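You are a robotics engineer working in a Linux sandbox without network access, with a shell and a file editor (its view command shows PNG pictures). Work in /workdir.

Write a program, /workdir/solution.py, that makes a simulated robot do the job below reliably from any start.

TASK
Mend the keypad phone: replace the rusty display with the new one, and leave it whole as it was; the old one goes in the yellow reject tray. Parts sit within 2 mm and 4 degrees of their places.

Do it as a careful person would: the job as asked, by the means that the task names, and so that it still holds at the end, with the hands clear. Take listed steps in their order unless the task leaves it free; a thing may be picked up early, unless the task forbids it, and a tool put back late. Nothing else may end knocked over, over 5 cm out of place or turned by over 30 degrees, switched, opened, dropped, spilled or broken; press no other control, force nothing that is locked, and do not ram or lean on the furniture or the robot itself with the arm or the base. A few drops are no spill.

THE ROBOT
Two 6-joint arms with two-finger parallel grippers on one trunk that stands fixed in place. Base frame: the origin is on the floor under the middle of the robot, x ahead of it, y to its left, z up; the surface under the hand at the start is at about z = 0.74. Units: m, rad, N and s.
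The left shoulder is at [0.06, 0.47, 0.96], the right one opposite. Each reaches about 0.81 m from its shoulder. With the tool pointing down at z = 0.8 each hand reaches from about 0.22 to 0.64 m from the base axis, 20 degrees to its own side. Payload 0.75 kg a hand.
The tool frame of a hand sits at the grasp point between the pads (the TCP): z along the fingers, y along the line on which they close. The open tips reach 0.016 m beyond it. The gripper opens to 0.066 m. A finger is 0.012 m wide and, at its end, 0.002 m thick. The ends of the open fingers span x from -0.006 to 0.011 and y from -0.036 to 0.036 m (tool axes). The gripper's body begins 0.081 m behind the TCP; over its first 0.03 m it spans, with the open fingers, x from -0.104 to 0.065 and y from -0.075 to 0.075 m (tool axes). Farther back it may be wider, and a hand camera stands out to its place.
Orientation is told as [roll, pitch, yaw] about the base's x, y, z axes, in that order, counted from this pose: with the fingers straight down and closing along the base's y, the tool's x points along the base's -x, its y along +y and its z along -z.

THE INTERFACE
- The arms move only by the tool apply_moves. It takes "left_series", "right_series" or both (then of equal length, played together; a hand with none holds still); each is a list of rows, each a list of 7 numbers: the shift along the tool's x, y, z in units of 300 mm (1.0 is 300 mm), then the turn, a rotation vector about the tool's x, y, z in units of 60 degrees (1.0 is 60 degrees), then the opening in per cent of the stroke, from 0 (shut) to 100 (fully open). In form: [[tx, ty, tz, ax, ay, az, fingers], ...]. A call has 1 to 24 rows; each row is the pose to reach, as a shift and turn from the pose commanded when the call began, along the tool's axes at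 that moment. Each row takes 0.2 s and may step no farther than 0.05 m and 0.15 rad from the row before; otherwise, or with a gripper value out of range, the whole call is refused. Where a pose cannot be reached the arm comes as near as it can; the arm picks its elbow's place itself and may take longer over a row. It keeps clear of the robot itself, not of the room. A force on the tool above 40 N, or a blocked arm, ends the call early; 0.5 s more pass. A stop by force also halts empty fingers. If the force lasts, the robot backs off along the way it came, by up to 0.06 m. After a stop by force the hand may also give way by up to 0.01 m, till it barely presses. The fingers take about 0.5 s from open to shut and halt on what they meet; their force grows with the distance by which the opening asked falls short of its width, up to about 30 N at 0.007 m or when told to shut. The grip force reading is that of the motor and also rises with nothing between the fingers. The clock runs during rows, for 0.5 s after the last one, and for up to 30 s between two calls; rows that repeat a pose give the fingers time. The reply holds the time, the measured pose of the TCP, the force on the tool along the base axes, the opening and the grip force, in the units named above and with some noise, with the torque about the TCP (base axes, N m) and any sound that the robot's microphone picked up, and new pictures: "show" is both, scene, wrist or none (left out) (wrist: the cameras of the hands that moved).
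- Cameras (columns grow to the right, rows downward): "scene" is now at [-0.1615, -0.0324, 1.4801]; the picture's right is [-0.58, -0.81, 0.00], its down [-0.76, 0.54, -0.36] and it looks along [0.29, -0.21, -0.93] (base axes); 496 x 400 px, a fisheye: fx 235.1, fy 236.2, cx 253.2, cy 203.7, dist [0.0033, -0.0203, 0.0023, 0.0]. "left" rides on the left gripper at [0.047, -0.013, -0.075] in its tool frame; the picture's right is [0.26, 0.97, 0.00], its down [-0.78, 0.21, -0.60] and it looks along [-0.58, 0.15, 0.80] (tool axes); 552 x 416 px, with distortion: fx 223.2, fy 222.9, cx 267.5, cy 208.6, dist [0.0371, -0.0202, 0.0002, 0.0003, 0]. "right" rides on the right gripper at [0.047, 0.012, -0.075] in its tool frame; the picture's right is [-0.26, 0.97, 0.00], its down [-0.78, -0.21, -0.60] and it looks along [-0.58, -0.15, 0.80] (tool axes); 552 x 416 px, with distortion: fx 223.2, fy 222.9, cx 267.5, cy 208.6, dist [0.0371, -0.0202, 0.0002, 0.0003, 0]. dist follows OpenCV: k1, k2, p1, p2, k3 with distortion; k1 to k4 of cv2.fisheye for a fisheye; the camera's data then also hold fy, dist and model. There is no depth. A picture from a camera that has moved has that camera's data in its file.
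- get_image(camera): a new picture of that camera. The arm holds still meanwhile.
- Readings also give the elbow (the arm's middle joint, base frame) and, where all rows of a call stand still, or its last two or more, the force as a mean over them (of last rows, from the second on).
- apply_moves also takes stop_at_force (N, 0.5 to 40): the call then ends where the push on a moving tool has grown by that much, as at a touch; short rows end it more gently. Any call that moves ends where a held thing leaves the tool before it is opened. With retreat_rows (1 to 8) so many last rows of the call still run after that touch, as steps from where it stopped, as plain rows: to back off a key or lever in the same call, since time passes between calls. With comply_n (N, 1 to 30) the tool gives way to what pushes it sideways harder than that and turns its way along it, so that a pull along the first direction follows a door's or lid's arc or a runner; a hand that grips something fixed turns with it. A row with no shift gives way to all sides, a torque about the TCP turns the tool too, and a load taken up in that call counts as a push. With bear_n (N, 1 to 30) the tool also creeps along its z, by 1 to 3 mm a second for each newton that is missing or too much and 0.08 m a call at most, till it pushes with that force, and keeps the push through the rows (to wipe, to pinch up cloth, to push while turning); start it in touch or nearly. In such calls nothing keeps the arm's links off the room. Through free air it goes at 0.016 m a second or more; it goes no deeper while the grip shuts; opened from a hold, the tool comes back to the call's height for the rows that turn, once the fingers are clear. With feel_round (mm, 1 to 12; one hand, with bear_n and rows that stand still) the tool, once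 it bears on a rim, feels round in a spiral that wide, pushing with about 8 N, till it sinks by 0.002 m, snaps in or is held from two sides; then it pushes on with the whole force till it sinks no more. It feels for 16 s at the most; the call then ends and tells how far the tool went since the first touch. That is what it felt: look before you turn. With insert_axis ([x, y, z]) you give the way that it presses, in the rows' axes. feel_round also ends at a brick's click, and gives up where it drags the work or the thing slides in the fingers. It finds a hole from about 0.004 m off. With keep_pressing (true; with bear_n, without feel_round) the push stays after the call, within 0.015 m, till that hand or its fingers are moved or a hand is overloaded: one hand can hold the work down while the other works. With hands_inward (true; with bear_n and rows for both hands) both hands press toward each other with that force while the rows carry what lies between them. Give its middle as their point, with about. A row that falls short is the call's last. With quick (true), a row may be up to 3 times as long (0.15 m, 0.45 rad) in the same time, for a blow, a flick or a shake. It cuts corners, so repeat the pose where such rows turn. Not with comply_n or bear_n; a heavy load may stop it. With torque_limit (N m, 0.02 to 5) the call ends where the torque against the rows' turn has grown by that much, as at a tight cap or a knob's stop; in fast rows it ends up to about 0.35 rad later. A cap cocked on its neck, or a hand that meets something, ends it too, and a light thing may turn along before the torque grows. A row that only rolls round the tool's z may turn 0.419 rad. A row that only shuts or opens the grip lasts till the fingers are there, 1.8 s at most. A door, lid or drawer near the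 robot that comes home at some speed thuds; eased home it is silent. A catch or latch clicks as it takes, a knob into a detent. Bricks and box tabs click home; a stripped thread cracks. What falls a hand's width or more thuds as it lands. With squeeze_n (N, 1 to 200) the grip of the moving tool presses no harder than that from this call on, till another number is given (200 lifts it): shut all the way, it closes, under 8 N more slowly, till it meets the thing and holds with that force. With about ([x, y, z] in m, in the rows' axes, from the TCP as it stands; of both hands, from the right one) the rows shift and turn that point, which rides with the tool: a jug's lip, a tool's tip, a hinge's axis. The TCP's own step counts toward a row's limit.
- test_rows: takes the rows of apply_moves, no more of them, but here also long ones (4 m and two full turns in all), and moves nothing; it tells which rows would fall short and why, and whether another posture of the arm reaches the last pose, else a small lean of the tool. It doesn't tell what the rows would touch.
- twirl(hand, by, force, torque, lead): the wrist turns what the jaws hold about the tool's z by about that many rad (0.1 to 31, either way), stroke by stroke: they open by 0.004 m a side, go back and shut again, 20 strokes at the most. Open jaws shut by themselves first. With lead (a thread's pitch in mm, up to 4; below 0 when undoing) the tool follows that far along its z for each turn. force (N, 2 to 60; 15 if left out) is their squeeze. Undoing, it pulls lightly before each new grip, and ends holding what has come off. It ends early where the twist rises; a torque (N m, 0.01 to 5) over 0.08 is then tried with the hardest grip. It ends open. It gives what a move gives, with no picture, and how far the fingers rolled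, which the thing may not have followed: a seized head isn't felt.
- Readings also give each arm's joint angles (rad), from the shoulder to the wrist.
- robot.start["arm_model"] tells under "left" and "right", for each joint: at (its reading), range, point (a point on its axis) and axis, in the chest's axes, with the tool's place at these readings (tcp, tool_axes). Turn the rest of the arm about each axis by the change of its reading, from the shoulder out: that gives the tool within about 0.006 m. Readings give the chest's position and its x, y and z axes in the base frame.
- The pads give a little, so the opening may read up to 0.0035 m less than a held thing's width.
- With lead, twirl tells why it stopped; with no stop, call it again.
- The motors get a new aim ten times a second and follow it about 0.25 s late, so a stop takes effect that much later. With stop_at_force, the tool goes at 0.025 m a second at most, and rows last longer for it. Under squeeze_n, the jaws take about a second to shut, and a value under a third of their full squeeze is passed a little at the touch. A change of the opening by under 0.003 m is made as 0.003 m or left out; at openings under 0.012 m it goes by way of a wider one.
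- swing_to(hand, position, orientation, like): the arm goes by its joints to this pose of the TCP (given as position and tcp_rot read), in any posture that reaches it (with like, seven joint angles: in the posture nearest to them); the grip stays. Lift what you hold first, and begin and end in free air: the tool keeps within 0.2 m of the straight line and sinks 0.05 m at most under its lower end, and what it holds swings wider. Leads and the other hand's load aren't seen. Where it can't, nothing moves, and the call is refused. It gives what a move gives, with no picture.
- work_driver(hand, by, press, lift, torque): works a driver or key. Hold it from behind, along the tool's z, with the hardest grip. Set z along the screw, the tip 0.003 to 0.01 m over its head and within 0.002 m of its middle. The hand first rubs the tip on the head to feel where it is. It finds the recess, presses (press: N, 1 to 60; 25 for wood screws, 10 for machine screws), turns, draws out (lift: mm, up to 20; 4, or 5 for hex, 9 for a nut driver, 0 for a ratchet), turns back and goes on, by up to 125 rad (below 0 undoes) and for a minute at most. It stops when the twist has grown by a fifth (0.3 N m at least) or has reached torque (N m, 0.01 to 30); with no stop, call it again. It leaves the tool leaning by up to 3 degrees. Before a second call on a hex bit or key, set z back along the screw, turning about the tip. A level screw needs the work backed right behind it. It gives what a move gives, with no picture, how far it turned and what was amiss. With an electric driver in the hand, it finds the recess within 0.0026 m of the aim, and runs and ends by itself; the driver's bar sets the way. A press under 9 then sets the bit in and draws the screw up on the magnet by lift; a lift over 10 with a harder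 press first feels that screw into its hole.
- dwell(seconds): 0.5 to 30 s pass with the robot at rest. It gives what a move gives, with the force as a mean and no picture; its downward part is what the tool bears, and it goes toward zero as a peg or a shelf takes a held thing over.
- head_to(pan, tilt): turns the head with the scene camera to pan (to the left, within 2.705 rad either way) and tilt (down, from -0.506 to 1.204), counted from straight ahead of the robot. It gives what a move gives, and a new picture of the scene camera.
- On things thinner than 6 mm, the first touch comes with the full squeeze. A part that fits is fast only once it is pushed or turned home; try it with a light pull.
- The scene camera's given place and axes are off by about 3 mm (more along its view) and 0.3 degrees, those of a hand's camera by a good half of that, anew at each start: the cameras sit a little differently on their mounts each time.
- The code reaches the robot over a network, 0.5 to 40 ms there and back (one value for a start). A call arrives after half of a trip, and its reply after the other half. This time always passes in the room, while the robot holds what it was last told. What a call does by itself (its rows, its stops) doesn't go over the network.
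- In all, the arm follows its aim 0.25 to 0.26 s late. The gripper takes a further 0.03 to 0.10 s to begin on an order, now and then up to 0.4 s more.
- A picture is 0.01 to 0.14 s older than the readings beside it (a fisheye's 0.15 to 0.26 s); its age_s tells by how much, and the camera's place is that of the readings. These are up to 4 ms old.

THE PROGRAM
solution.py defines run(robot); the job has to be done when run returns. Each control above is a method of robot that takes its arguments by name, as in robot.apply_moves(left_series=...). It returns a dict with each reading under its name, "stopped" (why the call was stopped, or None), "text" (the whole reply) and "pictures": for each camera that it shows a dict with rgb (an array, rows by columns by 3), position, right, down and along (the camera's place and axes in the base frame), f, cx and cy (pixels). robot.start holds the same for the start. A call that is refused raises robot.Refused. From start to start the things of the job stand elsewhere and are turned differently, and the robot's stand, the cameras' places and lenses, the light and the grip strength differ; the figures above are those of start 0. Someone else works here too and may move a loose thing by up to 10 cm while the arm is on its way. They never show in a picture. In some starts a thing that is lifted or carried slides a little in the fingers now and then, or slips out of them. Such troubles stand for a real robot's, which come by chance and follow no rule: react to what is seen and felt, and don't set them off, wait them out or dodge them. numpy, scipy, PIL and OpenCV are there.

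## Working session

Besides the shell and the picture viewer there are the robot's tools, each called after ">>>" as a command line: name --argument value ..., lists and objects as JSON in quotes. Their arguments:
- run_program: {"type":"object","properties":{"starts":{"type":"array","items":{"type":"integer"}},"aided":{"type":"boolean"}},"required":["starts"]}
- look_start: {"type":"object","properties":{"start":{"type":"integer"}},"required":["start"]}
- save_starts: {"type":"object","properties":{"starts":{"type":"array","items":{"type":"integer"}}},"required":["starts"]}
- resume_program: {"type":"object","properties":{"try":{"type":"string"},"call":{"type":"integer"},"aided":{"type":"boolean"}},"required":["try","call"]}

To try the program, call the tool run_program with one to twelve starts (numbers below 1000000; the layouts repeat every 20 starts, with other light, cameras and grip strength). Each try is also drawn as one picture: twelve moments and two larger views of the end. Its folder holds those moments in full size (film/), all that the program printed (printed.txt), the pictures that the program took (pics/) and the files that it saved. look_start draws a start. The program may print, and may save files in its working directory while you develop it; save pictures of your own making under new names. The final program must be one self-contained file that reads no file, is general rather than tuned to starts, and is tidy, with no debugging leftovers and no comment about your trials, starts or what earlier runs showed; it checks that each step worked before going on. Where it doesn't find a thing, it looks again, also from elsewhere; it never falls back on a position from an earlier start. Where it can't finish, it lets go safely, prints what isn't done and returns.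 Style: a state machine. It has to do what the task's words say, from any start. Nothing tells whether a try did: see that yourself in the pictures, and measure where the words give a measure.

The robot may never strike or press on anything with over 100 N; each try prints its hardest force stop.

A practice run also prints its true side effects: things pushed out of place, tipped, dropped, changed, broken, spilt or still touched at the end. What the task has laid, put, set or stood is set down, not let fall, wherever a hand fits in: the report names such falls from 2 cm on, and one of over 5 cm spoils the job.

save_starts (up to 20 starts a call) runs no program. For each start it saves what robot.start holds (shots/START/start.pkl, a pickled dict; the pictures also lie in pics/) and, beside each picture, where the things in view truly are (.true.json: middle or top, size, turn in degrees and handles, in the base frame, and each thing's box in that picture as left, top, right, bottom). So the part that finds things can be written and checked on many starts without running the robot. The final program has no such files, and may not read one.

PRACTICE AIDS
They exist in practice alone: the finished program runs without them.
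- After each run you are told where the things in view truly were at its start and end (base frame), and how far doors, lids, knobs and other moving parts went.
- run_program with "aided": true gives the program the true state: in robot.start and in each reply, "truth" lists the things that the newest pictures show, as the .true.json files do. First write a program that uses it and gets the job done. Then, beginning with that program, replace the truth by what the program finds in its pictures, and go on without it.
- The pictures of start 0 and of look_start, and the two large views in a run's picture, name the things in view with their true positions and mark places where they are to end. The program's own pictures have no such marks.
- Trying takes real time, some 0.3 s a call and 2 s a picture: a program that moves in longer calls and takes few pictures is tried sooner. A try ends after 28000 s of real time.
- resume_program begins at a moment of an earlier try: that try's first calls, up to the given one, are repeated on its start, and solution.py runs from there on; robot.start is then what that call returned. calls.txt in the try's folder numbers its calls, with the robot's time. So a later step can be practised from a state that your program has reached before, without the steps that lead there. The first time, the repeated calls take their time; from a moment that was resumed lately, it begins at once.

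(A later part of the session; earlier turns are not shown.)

```bash
cd /workdir; cat src/d_arm.py src/e_things.py
```

```text
# ---------------------------------------------------------------- the arms

DOWN = np.diag([-1.0, 1.0, -1.0])               # the tool's axes at zero roll, pitch and yaw
TIPS = rigid(DOWN, (3.4, 0, 16))                # the hand's frame in the tool's
STROKE = 66.0
JOINTS = [0, 1, 3, 4, 5, 6]                     # the readings that belong to real joints
REACH = 588.0                                   # from shoulder to wrist, elbow still bent

# A joint comes to rest at its aim plus its sag, less its friction in the way that it moved.
SAG = np.array([0, 42.5, 27, 0, 0, 0]) / 1e6                    # per mm of the hand's lever
FRICTION = np.array([2.6, 4.6, 3.2, 2.8, 3.4, 3]) / 1000        # without any load
SCATTER = np.array([1, 1.5, 1.5, 2, 1.5, 2]) / 1000             # of a joint that turns back
STIFFNESS = np.array([115, 262, 235, 70, 90, 12]) * 1000.0      # N mm per rad
# Errors of a pose that count alike when the hand is steered.
ALIKE = np.array([0.25, 0.25, 0.4, 0.012, 0.012, 0.01])
CUBE = np.array(list(product(np.linspace(-1, 1, 17), repeat=3)))


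class Arm:
    """One arm: its kinematics, moves that allow for sag and friction, and its camera."""

    def __init__(self, robot, side, sounds):
        self.robot, self.side, self.sounds = robot, side, sounds
        start, model = robot.start, robot.start["arm_model"][side]
        chest = from_axes(start["chest axes"], start["chest position"])
        axes = np.array(model["axis"])[JOINTS] @ chest[:3, :3].T
        self.axes = axes / norm(axes, axis=1, keepdims=True)
        self.points = apply(chest, 1000 * np.array(model["point"])[JOINTS])
        self.zero = np.array(model["at"])[JOINTS]
        self.limits = np.array(model["range"])[JOINTS]
        self.rest = chest @ from_axes(model["tool_axes"], model["tcp"]) @ TIPS
        self.trim = np.zeros(6)                 # true joint angles less the readings
        self.bias = np.zeros(6)                 # sag that the last moves showed beyond the usual
        self.way = np.zeros(6)                  # in which each joint last moved
        self.opening = STROKE
        self.read(start)
        self.aim = self.joints - self.give(self.joints)[0]
        self.told_mount = inv(self.pose) @ camera_pose(start["pictures"][side])
        self.mount, self.mount_cov = self.told_mount, spread(2.5, 0.004)

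    def forward(self, joints):
        """The hand's pose at these joint angles, and its Jacobian."""
        pose, axes, points = np.eye(4), [], []
        turns = Rotation.from_rotvec(self.axes * (joints - self.zero)[:, None]).as_matrix()
        for turn, axis, point in zip(turns, self.axes, self.points):
            axes.append(pose[:3, :3] @ axis)
            points.append(apply(pose, point))
            pose = pose @ rigid(turn, point - turn @ point)
        pose = pose @ self.rest
        return pose, np.vstack([np.cross(axes, pose[:3, 3] - points).T, np.transpose(axes)])

    def inverse(self, goal, joints):
        scale = np.array([1, 1, 1, 200, 200, 200])
        for _ in range(40):
            pose, jacobian = self.forward(joints)
            jacobian, miss = jacobian * scale[:, None], error(pose, goal) * scale
            if norm(miss) < 1e-3:
                break
            change = solve(jacobian.T @ jacobian + np.eye(6), jacobian.T @ miss)
            joints = joints + change / max(1, np.abs(change).max() / 0.4)
        return joints

    def give(self, joints):
        """The joints' sag and friction in this posture."""
        sag = -SAG * self.forward(joints)[1][2]
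        return sag, FRICTION + 0.48 * np.abs(sag)

    def reaches(self, pose):
        wrist = apply(pose @ inv(self.rest), self.points[4])
        roll = np.arctan2(*(wrist - self.points[0])[1::-1]) - heading(pose)
        return 250 < norm(wrist - self.points[1]) < REACH and np.cos(roll) > np.cos(2.8)

    def distance(self, pose):
        return norm(pose[:2, 3] - self.points[0, :2])

    @property
    def pose(self):
        return self.forward(self.joints + self.trim)[0]

    def read(self, reply):
        def own(name):
            return np.array(reply[f"{self.side}_{name}"])

        turn = Rotation.from_euler("xyz", own("tcp_rot")).as_matrix() @ DOWN
        self.angles = own("joint angles")
        self.joints = self.inverse(rigid(turn, 1000 * own("position")) @ TIPS, self.angles[JOINTS])
        self.width, self.force = 1000 * own("width"), own("force")
        heard = "".join(re.findall("heard:.*", reply.get("text", "")))
        self.sounds += re.findall("snap|pop", heard)

    def picture(self):
        picture = self.robot.get_image(camera=self.side)["pictures"][self.side]
        self.joints = self.inverse(camera_pose(picture) @ inv(self.told_mount), self.joints)
        return View(picture, self.pose @ self.mount)

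    def view(self):
        """A new picture, with the fingers marked as hiding what is behind them."""
        view = self.picture()
        for side in (-1, 1):
            view.hide(apply(self.pose, finger_hull(self.width, side)))
        return view

    def find_fingers(self):
        """Learns how the camera sits on the hand from where it sees the open fingers."""
        view = self.picture()
        fits = [view.fit(fingers(self.width), self.pose @ frame(*shift), self.mount_cov)
                for shift in product((-2, 0, 2), (-2, 0, 2), (0,))]
        best = max(fits, key=lambda fit: fit.score)
        if best.score > 0.6:
            self.mount = inv(best.pose) @ view.pose
        return best.score > 0.6

    def level(self, seen, height):
        """Trims the joints by a thing known to lie level at this height; gives its pose."""
        hand = self.pose
        true = flat(seen, height) @ inv(seen) @ hand
        true[:2, 3] = hand[:2, 3]
        self.trim = self.inverse(true, self.joints + self.trim) - self.joints
        return true @ inv(hand) @ seen

    def swing(self, goal):
        """A move through free air that also makes the motors' aims known again."""
        joints = self.inverse(goal, self.joints + self.trim) - self.trim
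        aim, like = joints - self.give(joints)[0], self.angles.copy()
        like[JOINTS] = aim
        tool = self.forward(aim)[0] @ inv(TIPS)
        self.read(self.robot.swing_to(
            hand=self.side, position=(tool[:3, 3] / 1000).tolist(), like=like.tolist(),
            orientation=Rotation.from_matrix(tool[:3, :3] @ DOWN).as_euler("xyz").tolist()))
        self.aim, self.bias, self.way = aim, np.zeros(6), np.zeros(6)

    def send(self, aims):
        """Gives the motors these aims, one a row."""
        for first in range(0, len(aims), 24):
            origin = self.forward(self.aim)[0] @ inv(TIPS)
            rows = [offset(origin, self.forward(aim)[0] @ inv(TIPS)) / np.repeat([300, np.pi / 3], 3)
                    for aim in aims[first:first + 24]]
            series = [[*row.tolist(), float(100 * self.opening / STROKE)] for row in rows]
            reply = self.robot.apply_moves(**{f"{self.side}_series": series})
            self.read(reply)
            self.aim = aims[first:first + 24][-1]
            if reply["stopped"]:
                self.aim = self.joints
                raise Trouble(f"the {self.side} arm stopped: {reply['stopped']}")

    def drive(self, path):
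        """Leads the joints' readings along a path; learns from where they end."""
        at, aims, moved = self.joints, [], np.zeros(6, bool)
        self.bias = 0.4 * self.bias
        for joints in path:
            moves = np.abs(joints - at) > 3e-4
            self.way = np.where(moves, np.sign(joints - at), self.way)
            moved |= moves
            sag, friction = self.give(joints)
            lead = self.way * friction * np.where(moved, 1, 0.3) - sag - self.bias
            if not aims:
                aims.append(at + lead - 0.15 * self.way * friction)
            at = np.where(moves, joints, at)
            aims.append(at + lead)
        self.send(aims + aims[-1:])
        self.bias += 0.7 * moved * np.clip(self.joints - at, -0.008, 0.008)

    def move(self, *goals, pace=20.0):
        """Straight moves from goal to goal, pace mm a row."""
        joints, path = self.joints + self.trim, []
        for start, goal in zip((self.pose, *goals), goals):
            change = error(start, goal)
            if abs(joints[5] - change[5]) > np.pi:              # the wrist rolls the long way
                change[3:] *= 1 - 2 * np.pi / norm(change[3:])
            count = int(max(norm(change[:3]) / pace, norm(change[3:]) / 0.08)) + 1
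            for share in np.arange(1, count + 1) / count:
                turn = Rotation.from_rotvec(share * change[3:]).as_matrix()
                pose = rigid(turn @ start[:3, :3], start[:3, 3] + share * change[:3])
                joints = self.inverse(pose, joints)
                path.append(joints - self.trim)
        if np.any((path < self.limits[:, 0]) | (path > self.limits[:, 1])) \
                or np.min(path, axis=0)[2] < 0.2:
            raise Trouble(f"the {self.side} arm does not reach that far")
        self.drive(path)

    def steer(self, goal):
        """A small step. The aim is only shifted, as its turns come out too coarse."""
        pose, jacobian = self.forward(self.joints + self.trim)
        aim, aim_jacobian = self.forward(self.aim)
        sag, friction = self.give(self.joints)
        shift, before = np.zeros(3), self.joints
        for size in (10, 2.5, 0.5):
            shifts = shift + size * CUBE
            rest = self.aim + shifts @ inv(aim_jacobian)[:, :3].T + sag + self.bias
            moves = np.clip(before, rest - friction, rest + friction) - before
            cost = norm((moves @ jacobian.T - error(pose, goal)) / ALIKE, axis=1) ** 2
            cost += (moves * self.way < 0) @ norm(jacobian * SCATTER / ALIKE[:, None], axis=0) ** 2
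            best = np.argmin(cost + 0.05 * norm(shifts, axis=1) ** 2)
            shift = shifts[best]
        self.send([self.inverse(frame(*shift) @ aim, self.aim)] * 2)
        moved = np.abs(self.joints - before) > 4e-4
        self.way = np.where(moved, np.sign(self.joints - before), self.way)
        slack = self.joints - self.aim - sag - self.bias
        expected = np.where(moved, -self.way * friction, np.clip(slack, -friction, friction))
        self.bias += 0.6 * np.clip(slack - expected, -0.005, 0.005)

    def push(self, force, rows=2):
        """Bears with this upward force (N) on whatever holds the hand back."""
        load = force * self.forward(self.joints + self.trim)[1][2] / STIFFNESS
        sag, friction = self.give(self.joints)
        self.bias, self.way = np.zeros(6), np.sign(load)
        self.send([self.joints - sag + load + np.clip(3 * load, -friction, friction)] * rows)

    def set_opening(self, opening):
        """Sets the fingers, with the joints bearing on nothing."""
        self.opening = min(opening, STROKE)
        self.push(0, rows=4)


# ---------------------------------------------------------------- things

FOUND, SURE = 0.6, 0.8          # scores from which a fit is taken, and taken at once


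class Thing:
    """Something whose pose is followed from picture to picture."""

    swing = np.pi / 2           # how far it may be turned from a guess and still look different

    def __init__(self, name, body, heights=(0,)):
        self.name, self.body = name, body
        self.heights = TABLE + np.array(heights, float)         # at which it may rest
        extent = norm(body.edges[:, :2], axis=1).max()
        self.cell = extent / 25
        self.stance = frame(-min(0.45 * extent, 25), 0, min(20 + extent, 100))   # to look at it from
        self.pose = self.cov = self.sighting = None
        self.lost = True

    def merit(self, view, fit):
        return fit.score * min(1.0, fit.count / 30)

    def take(self, view, fits):
        """Takes the best of these fits if it is good enough."""
        best = max(fits, key=lambda fit: self.merit(view, fit))
        self.lost = self.merit(view, best) < FOUND
        if not self.lost:
            self.pose, self.cov, self.sighting = best.pose, best.cov, inv(view.pose) @ best.pose
        return not self.lost

    def hints(self, view, guess, radius, cell, count):
        """The likeliest level poses round a guess, best first."""
        hits = [hit for z in self.heights
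                for hit in view.sweep(self.body, flat(guess, z), radius, cell, self.swing, count)]
        return [pose for _, pose in sorted(hits, key=lambda hit: -hit[0])]

    def search(self, view, guess, blockers, radius=60):
        """Finds the thing anywhere round a guess."""
        starts = [guess, *self.hints(view, guess, radius, self.cell, 2)]
        fits = [view.fit(self.body, start, spread(4, 0.05), blockers, 10) for start in starts]
        return self.take(view, fits)

    def track(self, view, blockers):
        """Finds the thing close to where it should be; one that is out of sight stays put."""
        if len(view.visible(self.body, self.pose, blockers)) < 30:
            return True
        moved = offset(self.sighting, inv(view.pose) @ self.pose)
        way = min(norm(moved[:3]) + 200 * norm(moved[3:]), 100)
        cov = self.cov + spread(0.15 + 0.03 * way, 0.002 + 0.0002 * way)
        fits = [view.fit(self.body, self.pose, cov, blockers, 3 + 0.07 * way)]
        if self.merit(view, fits[0]) < SURE:
            others = [view.fit(self.body, self.pose @ frame(x, y, yaw=yaw), cov + spread(2, 0.04),
                               blockers)
                      for x, y, yaw in [(0, 0, 0), (4, 0, 0), (-4, 0, 0), (0, 3, 0), (0, -3, 0),
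                                        (0, 0, 0.07), (0, 0, -0.07)]]
            fits += [fit for fit in others if fit.score > fits[0].score + 0.08]
        return self.take(view, fits)


class Part(Thing):
    """A part of the phone.

    size: length, width and height; seat: its x and z in the jig's frame; hold: x and z of
    the fingertips in its own frame; gape: the opening with which the fingers come over it;
    guide: how far over its seat it meets its first guide; slot: its x and y on the rails;
    snaps: whether it has to be pressed home.
    """

    swing = np.pi

    def __init__(self, name, body, size, seat, hold, gape, guide=4, slot=None, snaps=False):
        super().__init__(name, body, (0, 15, seat[1]))
        self.size, self.hold, self.gape = np.array(size), hold, gape
        self.guide, self.snaps = guide, snaps
        self.clear = TABLE + seat[1] + guide + 17       # the height at which it is carried
        self.seat, self.slot = frame(seat[0], 0, seat[1]), slot and frame(*slot, 15)
        self.corners = np.array(list(product((-0.5, 0.5), (-0.5, 0.5), (0,)))) * size

    def misfit(self, seat):
        """How far its corners are off this seat at most, sideways and upward."""
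        shifts = apply(inv(seat) @ self.pose, self.corners) - self.corners
        return np.abs(shifts[:, :2]).max(), shifts[:, 2].max()

    def grasp(self, lean):
        """The hand's pose in the part's frame, its wrist leaning back by so much."""
        return frame(self.hold[0], 0, self.hold[1] + 4.7 * abs(np.sin(lean)), pitch=-lean)


class Display(Part):
    def __init__(self, name, rusty):
        super().__init__(name, DISPLAY, (46, 38, 4), (21, 29), (0, 1.9), 45)
        self.rusty = rusty

    def merit(self, view, fit):
        """A display counts only if its back is spotted, or plain, as this one's is."""
        grid = np.stack(np.meshgrid(np.arange(-2, 19), np.arange(-14, 15), [4]), axis=-1)[:, :, 0]
        rgb = view.sample(view.project(apply(fit.pose, grid))).reshape(-1, 3)
        tint = (rgb[:, 0] - rgb[:, 1]) / (rgb.sum(axis=1) + 30)
        return super().merit(view, fit) * ((np.std(tint) > 0.02) == self.rusty)
```

```bash
cd /workdir; cat src/f_mender.py
```

```text
# ---------------------------------------------------------------- the job

TRAVEL = TABLE + 85             # the empty fingers clear everything at this height
LEANS = sorted(np.arange(-0.3, 0.46, 0.05), key=lambda lean: abs(lean - 0.01))
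EASY_LEAN = 0.22                # a part is rather handed on than gripped with more lean
TRIES = 10                      # grasps and troubles that one move may take


class Mender:
    """The state machine. Each state is a method that returns the next state."""

    def __init__(self, robot):
        self.robot, self.sounds = robot, []
        self.arms = [Arm(robot, side, self.sounds) for side in ("right", "left")]
        self.jig, self.rails, self.tray = (
            Thing("jig", JIG), Thing("rails", RAILS), Thing("reject tray", TRAY))
        self.stack = [
            Part("cover", COVER, (116, 50, 15.5), (0, 29.7), (-18, 5), 61, 12, (0, -81), True),
            Part("battery", BATTERY, (53, 34, 5), (-16.05, 37.7), (0, 1.8), 42, 4, (0, -21)),
            Part("chassis", CHASSIS, (112, 46, 5), (0, 32.7), (-12, 1.5), 55, 5, (0, 35), True),
            Part("board", BOARD, (108, 42, 3), (0, 33), (-10, -1.8), 48, 4, (6, 95))]
        old, new = Display("rusty display", True), Display("new display", False)
        self.parts = [*self.stack, old, new]
        self.moves = [*((part, self.rails) for part in self.stack), (old, self.tray),
                      *((part, self.jig) for part in [new, *self.stack[::-1]])]
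        self.inside = {*self.stack, old}
        self.arm = None         # the arm that is out over the table
        self.lean = None        # of its grasp
        self.grip = None        # the held part's pose in the hand
        self.goal = None        # the pose in which the held part is to end
        self.ground = None      # what it is to lie in or on; None for the table
        self.spots = []         # free places on the table, as the head's camera last showed them
        self.tries = 0

    @property
    def part(self):
        return self.moves[0][0]

    @property
    def place(self):
        return self.moves[0][1]

    def run(self):
        state = self.survey
        while state:
            try:
                state = state()
            except (Trouble, self.robot.Refused) as trouble:
                print(f"{self.part.name} to {self.place.name}: {trouble}")
                self.tries += 1
                state = self.recover if self.tries <= TRIES + 2 else self.finish

    # -- states

    def survey(self):
        """Finds the phone."""
        for arm in self.arms:
            arm.find_fingers()
            self.park(arm)
        cover = self.stack[0]
        self.find(cover)
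        self.jig.pose = cover.pose @ inv(cover.seat)
        self.find(self.jig)
        for part in self.inside:
            part.pose = self.jig.pose @ part.seat
        return self.look

    def look(self):
        """Sees where the part is, and so what is left to do with it."""
        part, place = self.part, self.place
        if place.lost:
            self.find(place)
        self.find(part)
        if norm((part.pose - place.pose)[:2, 3]) < 60:
            self.watch(place, radius=110)
        if not self.arrived():
            return self.pick
        if place is self.jig and part.snaps and not self.snapped():
            return self.press
        return self.advance

    def advance(self):
        part, place = self.moves.pop(0)
        if place is self.jig:
            self.inside.add(part)
        self.tries = 0
        return self.look if self.moves else self.finish

    def pick(self):
        """Grips the part and lifts it."""
        self.tries += 1
        if self.tries > TRIES:
            return self.finish
        self.plan()
        arm, part = self.arm, self.part
        grasp = part.grasp(self.lean)
        arm.set_opening(part.gape)
        self.travel(frame(z=30) @ part.pose @ grasp)
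        for height in (part.size[2] - part.hold[1] + 7, 3.5):
            self.watch(part)
            arm.move(frame(z=height) @ part.pose @ grasp, pace=5)
        for _ in range(12):
            self.watch(part)
            miss = offset(part.pose @ grasp, arm.pose)
            if norm(miss[:3] / [1.5, 0.8, 0.5]) < 1.2 or arm.force[2] > 5:
                break
            arm.steer(part.pose @ grasp)
        arm.set_opening(0)
        if not self.holds():
            raise Trouble("the fingers did not close on it")
        self.grip = inv(grasp @ frame(miss[0], 0, miss[2], pitch=miss[4]))
        self.watch(part)
        self.inside.discard(part)
        self.sounds.clear()
        if arm.side == "left":
            arm.level(part.pose, part.pose[2, 3])
        self.lift()
        return self.insert if self.ground is self.jig else self.lay

    def lay(self):
        """Sets the held part down on the rails, in the tray or on the table."""
        self.carry(self.goal)
        if self.ground:
            spot = inv(self.ground.pose) @ self.goal
            self.watch(self.ground, radius=110)
            self.goal = flat(self.ground.pose @ spot, self.goal[2, 3])
        self.touch_down(self.goal @ inv(self.grip))
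        self.release()
        return self.look

    def insert(self):
        """Lowers the held part into its seat, watching it and the jig."""
        self.carry(self.jig.pose @ self.part.seat)
        for _ in range(4):
            self.hover(self.part.guide + 4)
            if self.glide():
                self.release()
                return self.look
            self.lift()
        raise Trouble("it does not sink into its seat")

    def press(self):
        """Pushes the seated part home with the shut fingertips."""
        arm, part = self.arm, self.part
        arm.set_opening(0)
        for x in (0, -35, 12):
            spot = frame(x, 0, part.size[2], pitch=-self.lean)
            self.travel(frame(z=20) @ part.pose @ spot)
            self.watch(part)
            self.touch_down(part.pose @ spot)
            for force in (10, 14, 18, 22, 26):
                if not self.snapped():
                    arm.push(-force)
            arm.move(frame(z=20) @ arm.pose, pace=6)
            if self.snapped():
                return self.look
        return self.pick

    def recover(self):
        """Gets the hand clear; a part that it still holds is first put down."""
        if self.grip is not None and self.holds():
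            part = self.part
            self.lift()
            self.arm.swing(self.arm.pose)
            if part.slot is None or self.rails.lost:
                self.ground, self.goal = None, self.spare_spot()
            else:
                self.ground, self.goal = self.rails, self.rails.pose @ part.slot
            return self.lay
        if self.arm:
            self.release()
            self.arm.swing(self.arm.pose)
        if self.tries > TRIES:
            return self.finish
        return self.survey if self.jig.sighting is None else self.look

    def finish(self):
        """Lets go, takes the hands away and tells what is left."""
        try:
            if self.grip is not None:
                self.touch_down(self.arm.pose, 60)
                self.release()
            for arm in self.arms:
                self.park(arm)
        except (Trouble, self.robot.Refused) as trouble:
            print(f"the hands are not clear: {trouble}")
        for part, place in self.moves:
            print(f"not done: {part.name} to {place.name}")

    # -- judging and planning

    def holds(self):
        return abs(self.arm.width - self.part.size[1] + 1.1) < 2

    def snapped(self):
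        return self.sounds[-1:] == ["snap"]

    def arrived(self):
        part, place = self.part, self.place
        where = offset(place.pose, part.pose)
        if place is self.rails:
            return norm(where[:2] - part.slot[:2, 3]) < 15
        if place is self.tray:
            return np.all(np.abs(where[:2]) < 25) and where[2] < 10
        aside, above = part.misfit(place.pose @ part.seat)
        return aside < 1.5 and above < 1.8 + 1.5 * part.snaps

    def goals(self):
        """The poses in which the part may end."""
        if self.place is self.tray:
            return [flat(self.tray.pose, TABLE + 4) @ frame(yaw=yaw)
                    for yaw in sorted(np.arange(-1.6, 1.7, 0.4), key=abs)]
        return [self.place.pose @ (self.part.seat if self.place is self.jig else self.part.slot)]

    def transfer(self, source, goals, most=1.0):
        """An arm, a lean and a goal with which the part gets there in one grasp, or None."""
        for lean, arm, goal in product(LEANS, self.arms, goals):
            grasp = self.part.grasp(lean)
            if abs(lean) < most and all(arm.reaches(flat(pose, z) @ grasp)
                                        for pose in (source, goal) for z in (pose[2, 3], self.part.clear)):
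                return arm, lean, goal
        return None

    def plan(self):
        """Chooses the grasp; where no arm reaches both ends, the part is handed on by the table."""
        part, goals = self.part, self.goals()
        for most in (EASY_LEAN, 1.0):
            self.ground, way = self.place, self.transfer(part.pose, goals, most)
            if way is None:
                self.overview()
                spots = [spot for spot in self.spots if self.transfer(spot, goals, most)]
                self.ground, way = None, self.transfer(part.pose, spots, most)
            if way:
                break
        else:
            raise Trouble("no arm reaches")
        arm, self.lean, self.goal = way
        if arm is not self.arm and not self.inspect(arm, part, part.pose):
            raise Trouble("the other hand's camera does not show it")

    def bare_spots(self, view):
        """Poses between the arms round which the head's camera shows plain table, roomiest first."""
        centre, size, cell = np.array([350, 0, TABLE]), 45, 4
        rgb, _ = view.from_above(centre, size, cell)
        rgb = cv2.GaussianBlur(np.log(rgb + 20), (0, 0), 1)
        plain = norm(np.gradient(rgb, axis=(0, 1)), axis=(0, 3)) < 0.04
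        room = cell * cv2.distanceTransform(plain.astype(np.uint8), cv2.DIST_L2, 5)
        cells = sorted(product(range(20, 66, 3), range(21, 70, 3)), key=lambda ij: -room[ij])
        return [frame(*(centre + cell * np.array([i - size, j - size, 0])))
                for i, j in cells[:25] if room[i, j] > 40]

    def spare_spot(self):
        spots = [spot for spot in self.spots if self.arm.reaches(spot @ inv(self.grip))]
        if not spots:
            raise Trouble("there is no free place on the table")
        return spots[0]

    # -- looking

    def overview(self):
        """The head camera's view, with the arms out of the way."""
        if self.arm:
            self.park(self.arm)
        picture = self.robot.get_image(camera="scene")["pictures"]["scene"]
        view = View(picture, camera_pose(picture))
        self.spots = self.bare_spots(view)
        return view

    def guesses(self, thing):
        """Where to look: where it last was, then what the head's and the hands' cameras suggest."""
        if thing.pose is not None:
            yield thing.pose
        view = self.without_others(self.overview(), thing)
        yield from thing.hints(view, frame(400, -100), 420, 4, 3)[:4]
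        for y in (-60, 120, -240, 280, -420):
            self.take_over(self.arms[y > 0])
            self.travel(frame(340, y, TABLE + 150))
            view = self.without_others(self.arm.view(), thing)
            if thing.search(view, frame(380, y, TABLE), self.blockers(thing), 150):
                yield thing.pose

    def without_others(self, view, thing):
        """The view with the parts hidden that are known to lie elsewhere."""
        for part in self.parts:
            if part is not thing and not part.lost and part not in self.inside:
                view.hide(apply(part.pose, part.body.edges[:, POINT]))
        return view

    def find(self, thing):
        for guess in self.guesses(thing):
            arms = sorted(self.arms, key=lambda arm: arm.distance(guess) - 100 * (arm is self.arm))
            if any(self.inspect(arm, thing, guess) for arm in arms):
                return
        raise Trouble(f"the {thing.name} is not to be seen")

    def inspect(self, arm, thing, guess):
        """Looks at a place from above; tells whether the thing is there."""
        for _ in range(3):
            guess = flat(guess, guess[2, 3])
            stances = (guess @ frame(pitch=-lean) @ thing.stance for lean in LEANS)
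            stance = next(filter(arm.reaches, stances), None)
            if stance is None:
                return False
            self.take_over(arm)
            self.travel(stance)
            if arm.opening < 40:
                arm.set_opening(STROKE)
            if not thing.search(arm.view(), guess, self.blockers(thing)):
                return False
            moved, guess = offset(guess, thing.pose), thing.pose
            if norm(moved[:2]) < 20 and abs(moved[5]) < 0.3:
                break
        if thing is self.jig:
            thing.pose = arm.level(thing.pose, TABLE)
        return True

    def blockers(self, thing):
        """What may hide the jig, the rails or the tray: the parts, with a margin."""
        if isinstance(thing, Part):
            return []
        return [(part.body.solids + (-2, 2, -2, 2, 0, 0),
                 self.jig.pose @ part.seat if part in self.inside else part.pose)
                for part in self.parts if part in self.inside or part.pose is not None]

    def watch(self, thing, radius=30):
        """Takes a picture and brings the thing's pose up to date, and that of a held part."""
        view, part = self.arm.view(), self.part
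        if self.grip is not None:
            part.pose = self.arm.pose @ self.grip
            if not part.track(view, []) and thing is self.jig:
                raise Trouble("it has shifted in the fingers")
            self.grip = inv(self.arm.pose) @ part.pose
            if thing is part:
                return
        blockers = self.blockers(thing)
        if not (thing.track(view, blockers) or thing.search(view, thing.pose, blockers, radius)):
            raise Trouble(f"the {thing.name} is not where it was")

    # -- moving

    def park(self, arm):
        if arm is self.arm:
            arm.move(frame(z=max(TRAVEL + 30 - arm.pose[2, 3], 0)) @ arm.pose)
            self.arm = None
        arm.swing(frame(300, 400 if arm.side == "left" else -400, 960))

    def take_over(self, arm):
        if self.arm is not arm:
            if self.arm:
                self.park(self.arm)
            self.arm = arm

    def travel(self, goal):
        """Moves the hand to a pose by a way that clears everything."""
        arm = self.arm
        if norm((goal - arm.pose)[:2, 3]) > 40:
            for pose in (arm.pose, goal):
                if pose[2, 3] < TRAVEL - 10:
                    arm.move(frame(z=TRAVEL - pose[2, 3]) @ pose)
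        arm.move(goal)

    def lift(self):
        """Draws the held part straight up out of whatever holds it."""
        arm, start = self.arm, self.arm.pose
        arm.move(frame(z=5) @ start, pace=2)
        for force in (5, 8, 12, 16, 22):
            if arm.pose[2, 3] > start[2, 3] + 1.5:
                break
            arm.push(force)
        else:
            raise Trouble("it does not come off")
        arm.move(frame(z=self.part.guide + 8) @ start, pace=3)

    def carry(self, goal):
        """Brings the held part over a goal, low but clear of everything."""
        for pose in (self.arm.pose @ self.grip, goal):
            self.arm.move(flat(pose, self.part.clear) @ inv(self.grip), pace=15)

    def touch_down(self, pose, depth=14):
        """Lowers the hand to about this pose, till it bears on something."""
        arm = self.arm
        arm.move(frame(z=9) @ pose, pace=6)
        for height in np.arange(7, -depth, -1.5):
            arm.steer(frame(z=height) @ pose)
            if arm.force[2] > 4 or arm.pose[2, 3] > pose[2, 3] + height + 2.5:
                break

    def seat_miss(self):
        """Looks, and tells how far the held part is off its seat."""
        self.watch(self.jig)
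        return offset(self.jig.pose @ self.part.seat, self.part.pose)

    def over_seat(self, height):
        return self.jig.pose @ self.part.seat @ frame(z=height) @ inv(self.grip)

    def hover(self, height):
        """Brings the held part square over its seat."""
        self.seat_miss()
        for _ in range(6):
            self.arm.move(self.over_seat(height + 6), self.over_seat(height), pace=3.5)
            miss = self.seat_miss() - [0, 0, height, 0, 0, 0]
            if np.all(np.abs(miss) < [1.2, 1.2, 1.5, 0.015, 0.015, 0.005]):
                break

    def glide(self):
        """Steers the held part down while it is square; tells whether it sank onto its seat."""
        arm, part = self.arm, self.part
        miss, seated = self.seat_miss(), 1.0 + 1.5 * part.snaps
        height = miss[2]
        for _ in range(40):
            square = norm(miss[:2]) < 0.6 or miss[2] < seated
            height = min(height, miss[2] + 0.5) - 1.3 if square else miss[2] - 0.3
            arm.steer(self.over_seat(height))
            miss = self.seat_miss()
            if arm.force[2] > 5 or height < min(miss[2] - 3, 0):
                break
        if miss[2] > seated + 2:
            return False
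        arm.push(-4)
        miss = self.seat_miss()
        return norm(miss[:2]) < 1.1 and miss[2] < seated

    def release(self):
        """Opens the fingers and takes them up and away."""
        arm, part = self.arm, self.part
        if self.grip is not None:
            part.pose, self.grip = arm.pose @ self.grip, None
        arm.set_opening(part.gape)
        arm.move(frame(z=25) @ arm.pose, pace=6)


def run(robot):
    Mender(robot).run()
```

```bash
cd /workdir; cat dev/hook.py dev/build.py dev/dv.py dev/ov.py dev/ed.py dev/sm.py dev/lg.py; cat solution.py
```

```text
"""wraps the built program with logging"""
from dv import *
import time,os,traceback
LOG=[]; MOT=[]; REC=[]; S={}
def log(*a): LOG.append(' '.join(str(x) for x in a))
def truth(name):
    key={'cover':'battery cover','battery':'blue battery','chassis':'inner chassis','board':'phone board','jig':'front shell','reject tray':'yellow reject tray'}.get(name,name)
    for t in S.get('truth') or []:
        if t['name']==key or (name=='board' and 'circuit' in t['name']): return f" T{np.round(1000*np.array(t['centre'][:2])).astype(int)} z{t['foot_top_z'][0]*1000:.0f} y{t['yaw']+90:.0f} t{t['tilt']}"
    return ''
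class Rob:
    def __init__(s,r): s.r=r; s.start=r.start; s.Refused=r.Refused; s.n=0; s.pics=0
    def __getattr__(s,k):
        def f(**kw):
            s.n+=1; s.pics+=k=='get_image'; rep=getattr(s.r,k)(**kw)
            if rep.get('truth') is not None and k=='get_image': S['truth']=rep['truth']
            for l in rep.get('text','').split('\n'):
                if l.startswith('heard'): log('   ##',l)
            if rep.get('stopped'): log('   ## STOP',rep['stopped'][:150])
            return rep
        return f
def wrap(cls,name,after=None,before=None):
    f=getattr(cls,name)
    def g(self,*a,**k):
        if before: before(self,*a,**k)
        r=f(self,*a,**k)
        if after: after(self,r,*a,**k)
        return r
    g.__name__=name; setattr(cls,name,g)
def took(t,ok,view,fits):
    b=max(fits,key=lambda f:t.merit(view,f)); m=S['m']
    log(f"    #{S['r'].n} {t.name} {'ok' if ok else 'NO'} {b.score:.2f}/{b.count} n{len(fits)} {fp(b.pose)}{truth(t.name)}")
    REC.append(dict(n=S['r'].n,k=S['r'].pics,name=t.name,ok=ok,pose=b.pose,cov=b.cov,score=b.score,cam=view.pose,pic={k:v for k,v in view.picture.items() if k!='rgb'},blockers=m.blockers(t),hand=m.arm.pose,width=m.arm.width,side=m.arm.side,state=S.get('state'),held=m.grip is not None,truth=S.get('truth')))
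wrap(Thing,'take',took)
def st(n):
    def f(m,*a): S['state']=n; log(f"#{S['r'].n} == {n}",*( (m.part.name,'>',m.place.name) if m.moves else ()))
    return f
for n in ('survey','look','pick','lay','insert','press','recover','finish'):
    if hasattr(Mender,n): wrap(Mender,n,before=st(n))
for n in ('hover','glide','lift','release','feel','touch_down'):
    if hasattr(Mender,n): wrap(Mender,n,before=lambda m,*a,n=n: log('  --',n))
wrap(Mender,'seat_miss',lambda m,r: log('  miss',f6(r)))
wrap(Arm,'view',lambda a,v: S.update(view=v))
def seen(a,o):
    m=S['m']
    if o==0 and S['state']=='pick' and m.part in m.inside:
        ft=S['view'].fit(JIG,m.part.pose@inv(m.part.seat),spread(2,.02),m.blockers(m.jig)); log('  seen',m.part.name,'pick',f6(offset(ft.pose@m.part.seat,m.part.pose)),f'{ft.score:.2f}')
wrap(Arm,'set_opening',before=seen)
wrap(Mender,'arrived',lambda m,r: m.place is m.jig and norm((m.part.pose-m.jig.pose)[:2,3])<60 and log('  seen',m.part.name,'look',f6(offset(m.jig.pose@m.part.seat,m.part.pose)),np.array(m.part.misfit(m.jig.pose@m.part.seat)),r))
wrap(Arm,'send',lambda a,r,q,**k: MOT.append((a.side,np.array(q),a.joints.copy(),a.force,sys._getframe(2).f_code.co_name)))
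wrap(Mender,'plan',lambda m,r: log('  plan',m.arm.side,f'{m.lean:.2f}','relay' if m.ground is None else '',fp(m.goal)))
def moved(n):
    return lambda a,r,*g,**k: log(f'  {n}',f6(error(g[-1],a.pose)),'f',a.force)
wrap(Arm,'move',moved('move')); wrap(Arm,'steer',moved('steer'))
wrap(Arm,'push',lambda a,r,x,**k: x and log('  push',f'[{x}]',fp(a.pose),'f',a.force))
wrap(Arm,'set_opening',lambda a,r,o: log(f'  open {o} -> {a.width:.1f}',fp(a.pose),'f',a.force))
wrap(Arm,'level',lambda a,r,p,h: log('  level',a.side,f6(error(p,r)),'trim',(a.trim*1000).round(0)))
def go(robot,prepare=None):
    S['r']=r=Rob(robot); t=time.time()
    try:
        S['m']=m=Mender(r)
        M.print=lambda *a: (log('PRINT',*a),print(*a))
        if prepare: prepare(m)
        m.run()
    except Exception: log(traceback.format_exc()); print(traceback.format_exc()[-700:])
    finally:
        open('log.txt','w').write('\n'.join(LOG)+'\n'); pickle.dump(MOT,open('mot.pkl','wb')); pickle.dump(REC,open('rec.pkl','wb'))
import glob
def source(): return ''.join(open(f).read() for f in sorted(glob.glob('/workdir/src/[a-z]_*.py')))
def module():
    import types,sys
    open('/tmp/main.py','w').write(source())
    m=types.ModuleType('main'); m.__file__='/tmp/main.py'; sys.modules['main']=m; exec(compile(source(),'/tmp/main.py','exec'),m.__dict__); return m
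"""dev helpers in mm on top of the built program"""
import sys,pickle,glob,json; sys.path.insert(0,'/workdir/dev')
import build; M=build.module(); from main import *
from vis import show, plot
np.set_printoptions(precision=2,suppress=True,linewidth=200)
def f6(v): return '['+' '.join(f'{x:.2f}' for x in v[:3])+' | '+' '.join(f'{x*1000:.0f}' for x in v[3:])+']'
def fp(P): return f6(offset(np.eye(4),P))
def draw(view,items,zoom=2,mask=True,label=''):
    im=view.picture['rgb'].copy()
    if mask: im[view.hidden>0]=im[view.hidden>0]*.6+np.array([0,40,60])
    im=cv2.resize(im,None,fx=zoom,fy=zoom,interpolation=cv2.INTER_CUBIC)
    for body,pose,blockers in items:
        e=view.visible(body,pose,blockers)
        if not len(e): continue
        px=view.project(apply(pose,e[:,:3])); fo,n,w=view.seek(e,pose,2); ok=(np.abs(((px-fo)*n).sum(1))<1)&(w>0)
        for p,o in zip(px,ok): cv2.circle(im,tuple(np.rint(((p+.5)*zoom-.5)*8).astype(int)),8,(0,255,0) if o else (255,0,255),-1,cv2.LINE_AA,3)
    if label: cv2.putText(im,label,(4,14),0,.5,(255,255,0),1,cv2.LINE_AA)
    return im
class Fake:
    def __init__(s,n): s.start=pickle.load(open(f'/workdir/shots/{n}/start.pkl','rb'))
import sys; sys.path.insert(0,'/workdir/dev')
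from dv import *
BODY={'jig':JIG,'rails':RAILS,'reject tray':TRAY,'cover':COVER,'battery':BATTERY,'chassis':CHASSIS,'board':BOARD,'rusty display':DISPLAY,'new display':DISPLAY}
def rundir(r):
    a=str(r).split('_'); return glob.glob(f'/workdir/runs/{int(a[0]):03d}_'+(f'start{a[1]}' if a[1:] else '*'))[0]
def recs(r): return pickle.load(open(rundir(r)+'/rec.pkl','rb'))
def files(r): return sorted([f for f in glob.glob(rundir(r)+'/pics/*.png') if '/000_' not in f],key=lambda f:int(f.split('/')[-1].split('_')[0]))
def viewof(r,e):
    rgb=cv2.imread(files(r)[e['k']-1])[...,::-1].copy()
    v=View({**e['pic'],'rgb':rgb},e['cam'])
    for s in (-1,1): v.hide(apply(e['hand'],finger_hull(e['width'],s)))
    return v
def overlay(r,n,R=None,zoom=1,crop=None,plain=False):
    R=R or recs(r); es=[e for e in R if e['n']>=n]; es=[e for e in es if e['n']==es[0]['n']]
    im=draw(viewof(r,es[0]),[] if plain else [(BODY[e['name']],e['pose'],e['blockers']) for e in es],zoom,mask=False)
    if crop: im=np.ascontiguousarray(im[int(crop[2]*zoom):int(crop[3]*zoom),int(crop[0]*zoom):int(crop[1]*zoom)])
    cv2.putText(im,f"{r}#{es[0]['n']} "+' '.join(f"{e['name']} {e['score']:.2f}" for e in es),(4,14),0,.45,(255,255,0),1,cv2.LINE_AA)
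    return im
if __name__=='__main__':
    a=sys.argv[1:]; z='-z' in a; p='-p' in a; a=[x for x in a if x[0]!='-']; ims=[]
    for x in a[1:]:
        r,n=x.split(':') if ':' in x else (a[0],x)
        ims.append(overlay(r,int(n),zoom=2 if z else 1,crop=(120,400,0,280) if z else None,plain=p))
    show(ims,min(len(ims),3))
def sub(f,*pairs):
    p='/workdir/'+f; s=open(p).read()
    for a,b in zip(pairs[::2],pairs[1::2]):
        assert s.count(a)==1,(f,s.count(a),a[:80]); s=s.replace(a,b)
    open(p,'w').write(s)
def between(f,a,b,new):
    p='/workdir/'+f; s=open(p).read(); assert s.count(a)==1,(f,s.count(a),a); i=s.index(a); j=s.index(b,i+1) if b else len(s)
    open(p,'w').write(s[:i]+new+s[j:])
"""one-line-per-start summary of a run"""
import sys,glob,re
for d in sorted([d for r in sys.argv[1:] for d in glob.glob(f'/workdir/runs/{int(r):03d}_*')],key=lambda d:(d.split('/')[-1][:3],int(d.split('start')[1]))):
    L=open(d+'/log.txt').read().split('\n'); out=[]; 
    for l in L:
        s=l.strip()
        if '== ' in l:
            w=s.split(); k=w[2]
            if k=='pick': out.append(' '+w[3][:3]+':')
            elif k in('lay','insert','press'): out.append({'lay':'L','insert':'I','press':'P'}[k])
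            elif k in('recover','finish'): out.append(f' {k.upper()}{w[0]} ')
        elif s=='-- glide': out.append('g')
        elif s.startswith('## heard'): out.append('('+s[10:].replace('snap','s').replace('pop','p')+')')
        elif s.startswith('PRINT'): out.append(' <'+s.split(': ',1)[1][:70]+'>' if not s.startswith('PRINT not done') else '!')
        elif s.startswith('Traceback'): out.append(' TRACEBACK')
    print(d.split('/')[-1],''.join(out))
"""lg.py run_start from to : log lines between call numbers"""
import sys,glob,re
a=sys.argv[1].split('_'); L=open(glob.glob(f'/workdir/runs/{int(a[0]):03d}_start{a[1]}')[0]+'/log.txt').read().split('\n'); lo,hi=int(sys.argv[2]),int(sys.argv[3]); n=0
skip=sys.argv[4] if len(sys.argv)>4 else None
for l in L:
    m=re.match(r'\s*#(\d+)',l)
    if m: n=int(m.group(1))
    if lo<=n<=hi and l.strip() and not(skip and re.search(skip,l)): print(re.sub(' +',' ',l.strip())[:150].replace('.00',''))
import sys; sys.path.insert(0,'/workdir/dev')
import hook
def run(robot): hook.go(robot)
```

```bash
cd /workdir; ls runs | tail -22 | tr '\n' ' '; echo; python3 dev/sm.py 23 24 25; for d in runs/025_*; do stat -c '%y %n' $d/log.txt; done; grep -h -B3 -A6 "STOP" runs/02[45]_*/log.txt | cut -c1-170 | head -120
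```

```text
016_start3 017_start3 018_start3 019_start0 020_start0 021_start0 022_start0 023_start0 023_start1 023_start9 024_start0 024_start1 024_start2 024_start3 024_start4 024_start5 025_start1 025_start2 025_start3 025_start4 025_start6 025_start7 
023_start0  cov:(p)L bat:L cha:(p)L boa:L rus:L new:L new:Igg boa:Ig cha:Ig(s) <the right arm stopped: stopped in row 2 (right hand): the force on the> RECOVER#404  FINISH#404 !!!
023_start1  cov:(p, p)L bat:L cha:L boa:L rus: <the rusty display is not where it was> RECOVER#195  FINISH#195 !!!!!!
023_start9  cov:(p)L bat:L cha:(p)L boa:L rus:L new:Ig boa:Ig cha:Ig(s) bat:Ig cov:Ig(s) FINISH#537 
024_start0  cov:(p)L bat:L cha:(p)L boa:L rus:L new:L new:Ig boa:Ig cha:IgP(s) bat:Ig cov:IgP(s) FINISH#548 
024_start1  cov:(p)L bat:L cha:(p)L boa:L rus:L rus:L new: <the left arm stopped: stopped in row 4 (left hand): the held thing lef> RECOVER#280  new:L new:Igg boa:Ig cha:IgP(s) bat:Ig cov:IgP(s) FINISH#698 
024_start2  cov:(p)L bat:L cha:(p)L boa:L rus:L <the new display is not to be seen> RECOVER#211  <the new display is not to be seen> RECOVER#244  <the new display is not to be seen> RECOVER#277  <the new display is not to be seen> RECOVER#310  <the new display is not to be seen> RECOVER#342  <the new display is not to be seen> RECOVER#375  <the new display is not to be seen> RECOVER#408  <the new display is not to be seen> RECOVER#441  <the new display is not to be seen> RECOVER#473  <the new display is not to be seen> RECOVER#506  <the new display is not to be seen> RECOVER#538  FINISH#540 !!!!!
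024_start3  cov:(p)L bat:L cha:(p)L boa:L rus:L <the reject tray is not where it was> RECOVER#163  <there is no free place on the table> RECOVER#166  <there is no free place on the table> RECOVER#169  <there is no free place on the table> RECOVER#172 L rus:L new:L new:Ig <the right arm stopped: stopped in row 2 (right hand): the held thing l> RECOVER#353  new: <the fingers did not close on it> RECOVER#381  boa:Igggg <it does not sink into its seat> RECOVER#521 L boa:Igggg <it does not sink into its seat> RECOVER#673 L boa:Igggg <it does not sink into its seat> RECOVER#810 L boa:Igggg <it does not sink into its seat> RECOVER#969 L boa:Igggg <it does not sink into its seat> RECOVER#1179 L boa: FINISH#1194 !!!!
024_start4  cov:(p)L bat:L cha:(p)L boa:L rus:L new:L new:Ig boa:Ig cha:IgP(s) bat:Ig cov:I(p) <the cover is not where it was> RECOVER#534 L <the cover is not where it was> RECOVER#539 L <the cover is not where it was> RECOVER#544 L <the cover is not where it was> RECOVER#549 L <the cover is not where it was> RECOVER#554 L <the cover is not where it was> RECOVER#559 L <the cover is not where it was> RECOVER#564 L <the cover is not where it was> RECOVER#569 L <the cover is not where it was> RECOVER#574 L <the right arm stopped: stopped in row 4 (right hand): the held thing l> RECOVER#577  FINISH#579 !
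024_start5  cov:(p, p)(s)L bat:L cha:(p)L boa:L rus:L new:L new:I <the right arm stopped: stopped in row 11 (right hand): the held thing > RECOVER#252  <the new display is not to be seen> RECOVER#286  <the new display is not to be seen> RECOVER#314  <the new display is not to be seen> RECOVER#349  <the new display is not to be seen> RECOVER#383  <the new display is not to be seen> RECOVER#417  <the new display is not to be seen> RECOVER#437  <the new display is not to be seen> RECOVER#457  <the new display is not to be seen> RECOVER#485  FINISH#487 !!!!!
025_start1  cov:(p)(p)(s)L bat:L cha:(p)L <the right arm stopped: stopped in row 1 (right hand): the held thing l> RECOVER#97  cha:L boa:L rus:L rus:L new:L new:Ig boa:Ig cha:IgP(s) bat:Ig cov:IggP(s) FINISH#654 
025_start2  cov:(p)L bat:L cha:(p)L boa:L rus:L new:L new:Ig boa:Ig cha:IgP(s) bat:Ig cov:IgP(s) FINISH#579 
025_start3  cov:(p)L bat:L cha:(p)L boa:L rus:L <the right arm stopped: stopped in row 15 (right hand): the held thing > RECOVER#158  <the left arm does not reach that far> RECOVER#172  <the left arm does not reach that far> RECOVER#175  <the left arm does not reach that far> RECOVER#178  <the left arm does not reach that far> RECOVER#181  <the left arm does not reach that far> RECOVER#184  <the left arm does not reach that far> RECOVER#187  <the left arm does not reach that far> RECOVER#190  <the left arm does not reach that far> RECOVER#191  <the left arm does not reach that far> RECOVER#192  <the left arm does not reach that far> RECOVER#193  <the left arm does not reach that far> FINISH#194 !!!!!!
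025_start4  cov:(p)L bat:L cha:(p)L boa:L rus:L new:L new:Ig boa:Ig cha:IgP(s) bat:I <the right arm stopped: stopped in row 14 (right hand): the held thing > RECOVER#469  bat: <the fingers did not close on it> RECOVER#484  bat: <the fingers did not close on it> RECOVER#499  bat: <the fingers did not close on it> RECOVER#512  bat: <the fingers did not close on it> RECOVER#525  bat: FINISH#530 !!
025_start6  cov:(p)L bat:L cha:(p)L boa:L rus:L new:L new:Ig boa:Ig <the right arm stopped: stopped in row 3 (right hand): the held thing l> RECOVER#367  cha:IgP(s) bat:Ig cov:IgggP(s) FINISH#696 
025_start7  cov:(p)L bat:L cha:(p)(s)(p)L boa:L rus:L new:L new:Ig boa:Ig cha:IgP(s) bat:Ig cov:IgP(s) FINISH#583 
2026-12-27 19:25:05.613955873 +0000 runs/025_start1/log.txt
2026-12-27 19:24:02.168907983 +0000 runs/025_start2/log.txt
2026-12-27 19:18:24.571375344 +0000 runs/025_start3/log.txt
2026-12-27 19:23:03.032176467 +0000 runs/025_start4/log.txt
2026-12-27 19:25:23.170633494 +0000 runs/025_start6/log.txt
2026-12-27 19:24:01.173526539 +0000 runs/025_start7/log.txt
    #279 new display ok 0.99/152 n1 [515.34 183.31 755.89 | -7 2 -487] T[517 181] z755 y-27 t1
  level left [0.01 0.02 0.00 | 7 -4 -0] trim [ -7. -26.  50.  18. -43.  -4.]
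  -- lift
   ## STOP stopped in row 4 (left hand): the held thing left the tool; the commanded pose is now the measured one
PRINT new display to jig: the left arm stopped: stopped in row 4 (left hand): the held thing left the tool; the commanded pose is now the measured one
#280 == recover new display > jig
  -- release
  open 45 -> 44.9 [517.05 181.78 762.86 | 2 8 -490] f [ 1.1 -0.6 -1.2]
  move [3.77 -2.59 9.62 | -14 -20 -1] f [ 2.1 -1.  -1.2]
#282 == look new display > jig
--
  miss [1.17 1.16 1.78 | 13 -7 2]
  -- lift
  move [-2.32 -1.46 -4.44 | -7 12 -3] f [ 0.1  0.6 -2.2]
   ## STOP stopped in row 2 (right hand): the held thing left the tool; the commanded pose is now the measured one
PRINT new display to jig: the right arm stopped: stopped in row 2 (right hand): the held thing left the tool; the commanded pose is now the measured one
#353 == recover new display > jig
  -- release
  open 45 -> 44.8 [412.83 -162.40 781.91 | -2 -14 -88] f [ 1.2  0.4 -0.9]
  move [3.50 3.00 7.91 | 12 -13 -3] f [ 0.5  0.2 -1.7]
#355 == look new display > jig
--
  move [1.43 0.84 2.34 | 3 -8 1] f [ 1.2  0.  -2.2]
  move [1.32 -1.43 2.44 | 2 -2 3] f [-0.6  0.1 -2. ]
#576 == lay cover > jig
   ## STOP stopped in row 4 (right hand): the held thing left the tool; the commanded pose is now the measured one
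PRINT cover to jig: the right arm stopped: stopped in row 4 (right hand): the held thing left the tool; the commanded pose is now the measured one
#577 == recover cover > jig
  -- release
  open 61 -> 61.0 [344.79 -389.68 800.65 | -1 15 30] f [-0.1  0.4 -2.3]
  move [5.58 1.12 7.77 | 7 -25 4] f [ 0.   0.1 -1.8]
#579 == finish cover > jig
--
  move [-1.38 -2.84 -5.91 | -6 2 -6] f [ 3.8  5.6 -2.4]
#250 == insert new display > jig
  move [-0.71 0.62 -2.94 | 1 -0 4] f [ 1.1  2.3 -1.2]
   ## STOP stopped in row 11 (right hand): the held thing left the tool; the commanded pose is now the measured one
PRINT new display to jig: the right arm stopped: stopped in row 11 (right hand): the held thing left the tool; the commanded pose is now the measured one
#252 == recover new display > jig
  -- release
  open 45 -> 45.3 [408.86 -113.35 799.15 | -4 -150 -28] f [ 0.5  1.6 -1.5]
  move [2.95 4.77 9.76 | 23 -15 -4] f [-0.1  0.9 -1.8]
#254 == look new display > jig
--
  move [-1.79 -1.83 -4.28 | -10 9 0] f [ 2.6  1.2 -1.6]
#95 == lay chassis > rails
  move [1.12 -0.03 1.27 | -0 -5 2] f [ 5.5  5.1 -1.8]
   ## STOP stopped in row 1 (right hand): the held thing left the tool; the commanded pose is now the measured one
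PRINT chassis to rails: the right arm stopped: stopped in row 1 (right hand): the held thing left the tool; the commanded pose is now the measured one
#97 == recover chassis > rails
  -- release
  open 55 -> 55.0 [474.03 -59.31 801.69 | 8 -4 -28] f [ 4.5  6.5 -2.3]
  move [2.12 1.90 11.92 | 17 -20 -1] f [ 0.6  0.2 -1.2]
#100 == look chassis > rails
--
  move [-0.63 -0.76 -1.86 | -6 4 0] f [-0.3  0.  -2.5]
#156 == lay rusty display > reject tray
  move [0.25 -0.06 0.71 | 4 -1 -1] f [ 2.1  1.6 -1.6]
   ## STOP stopped in row 15 (right hand): the held thing left the tool; the commanded pose is now the measured one
PRINT rusty display to reject tray: the right arm stopped: stopped in row 15 (right hand): the held thing left the tool; the commanded pose is now the measured one
#158 == recover rusty display > reject tray
  -- release
  open 45 -> 45.4 [320.79 8.33 794.50 | 5 1 94] f [ 0.7  1.2 -0.2]
  move [2.04 3.97 11.13 | 23 -14 -0] f [ 0.1  0.  -1.8]
#161 == look rusty display > reject tray
--
  move [-0.52 -0.17 -0.39 | -1 5 1] f [ 0.2 -0.4 -1.8]
#467 == insert battery > jig
  move [-0.07 -2.30 -0.58 | -0 -5 3] f [ 0.8 -0.5 -2.9]
   ## STOP stopped in row 14 (right hand): the held thing left the tool; the commanded pose is now the measured one
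PRINT battery to jig: the right arm stopped: stopped in row 14 (right hand): the held thing left the tool; the commanded pose is now the measured one
#469 == recover battery > jig
  -- release
  open 42 -> 42.0 [367.71 -141.81 801.61 | 1 -5 29] f [ 0.7  0.1 -1.8]
  move [2.69 2.59 8.43 | 14 -13 2] f [ 0.5  1.  -2.2]
#472 == look battery > jig
--
  miss [0.36 -0.29 0.41 | -12 4 -1]
  -- release
  open 48 -> 49.6 [373.15 -109.99 769.44 | 8 -2 51] f [ 0.5  1.1 -0.4]
   ## STOP stopped in row 3 (right hand): the held thing left the tool; the commanded pose is now the measured one
PRINT board to jig: the right arm stopped: stopped in row 3 (right hand): the held thing left the tool; the commanded pose is now the measured one
#367 == recover board > jig
  -- release
  open 48 -> 47.9 [375.17 -110.19 775.63 | 7 -7 52] f [ 1.3  0.7 -1. ]
  move [2.59 2.90 9.49 | 14 -12 -2] f [ 0.   0.3 -2.6]
#370 == look board > jig
```

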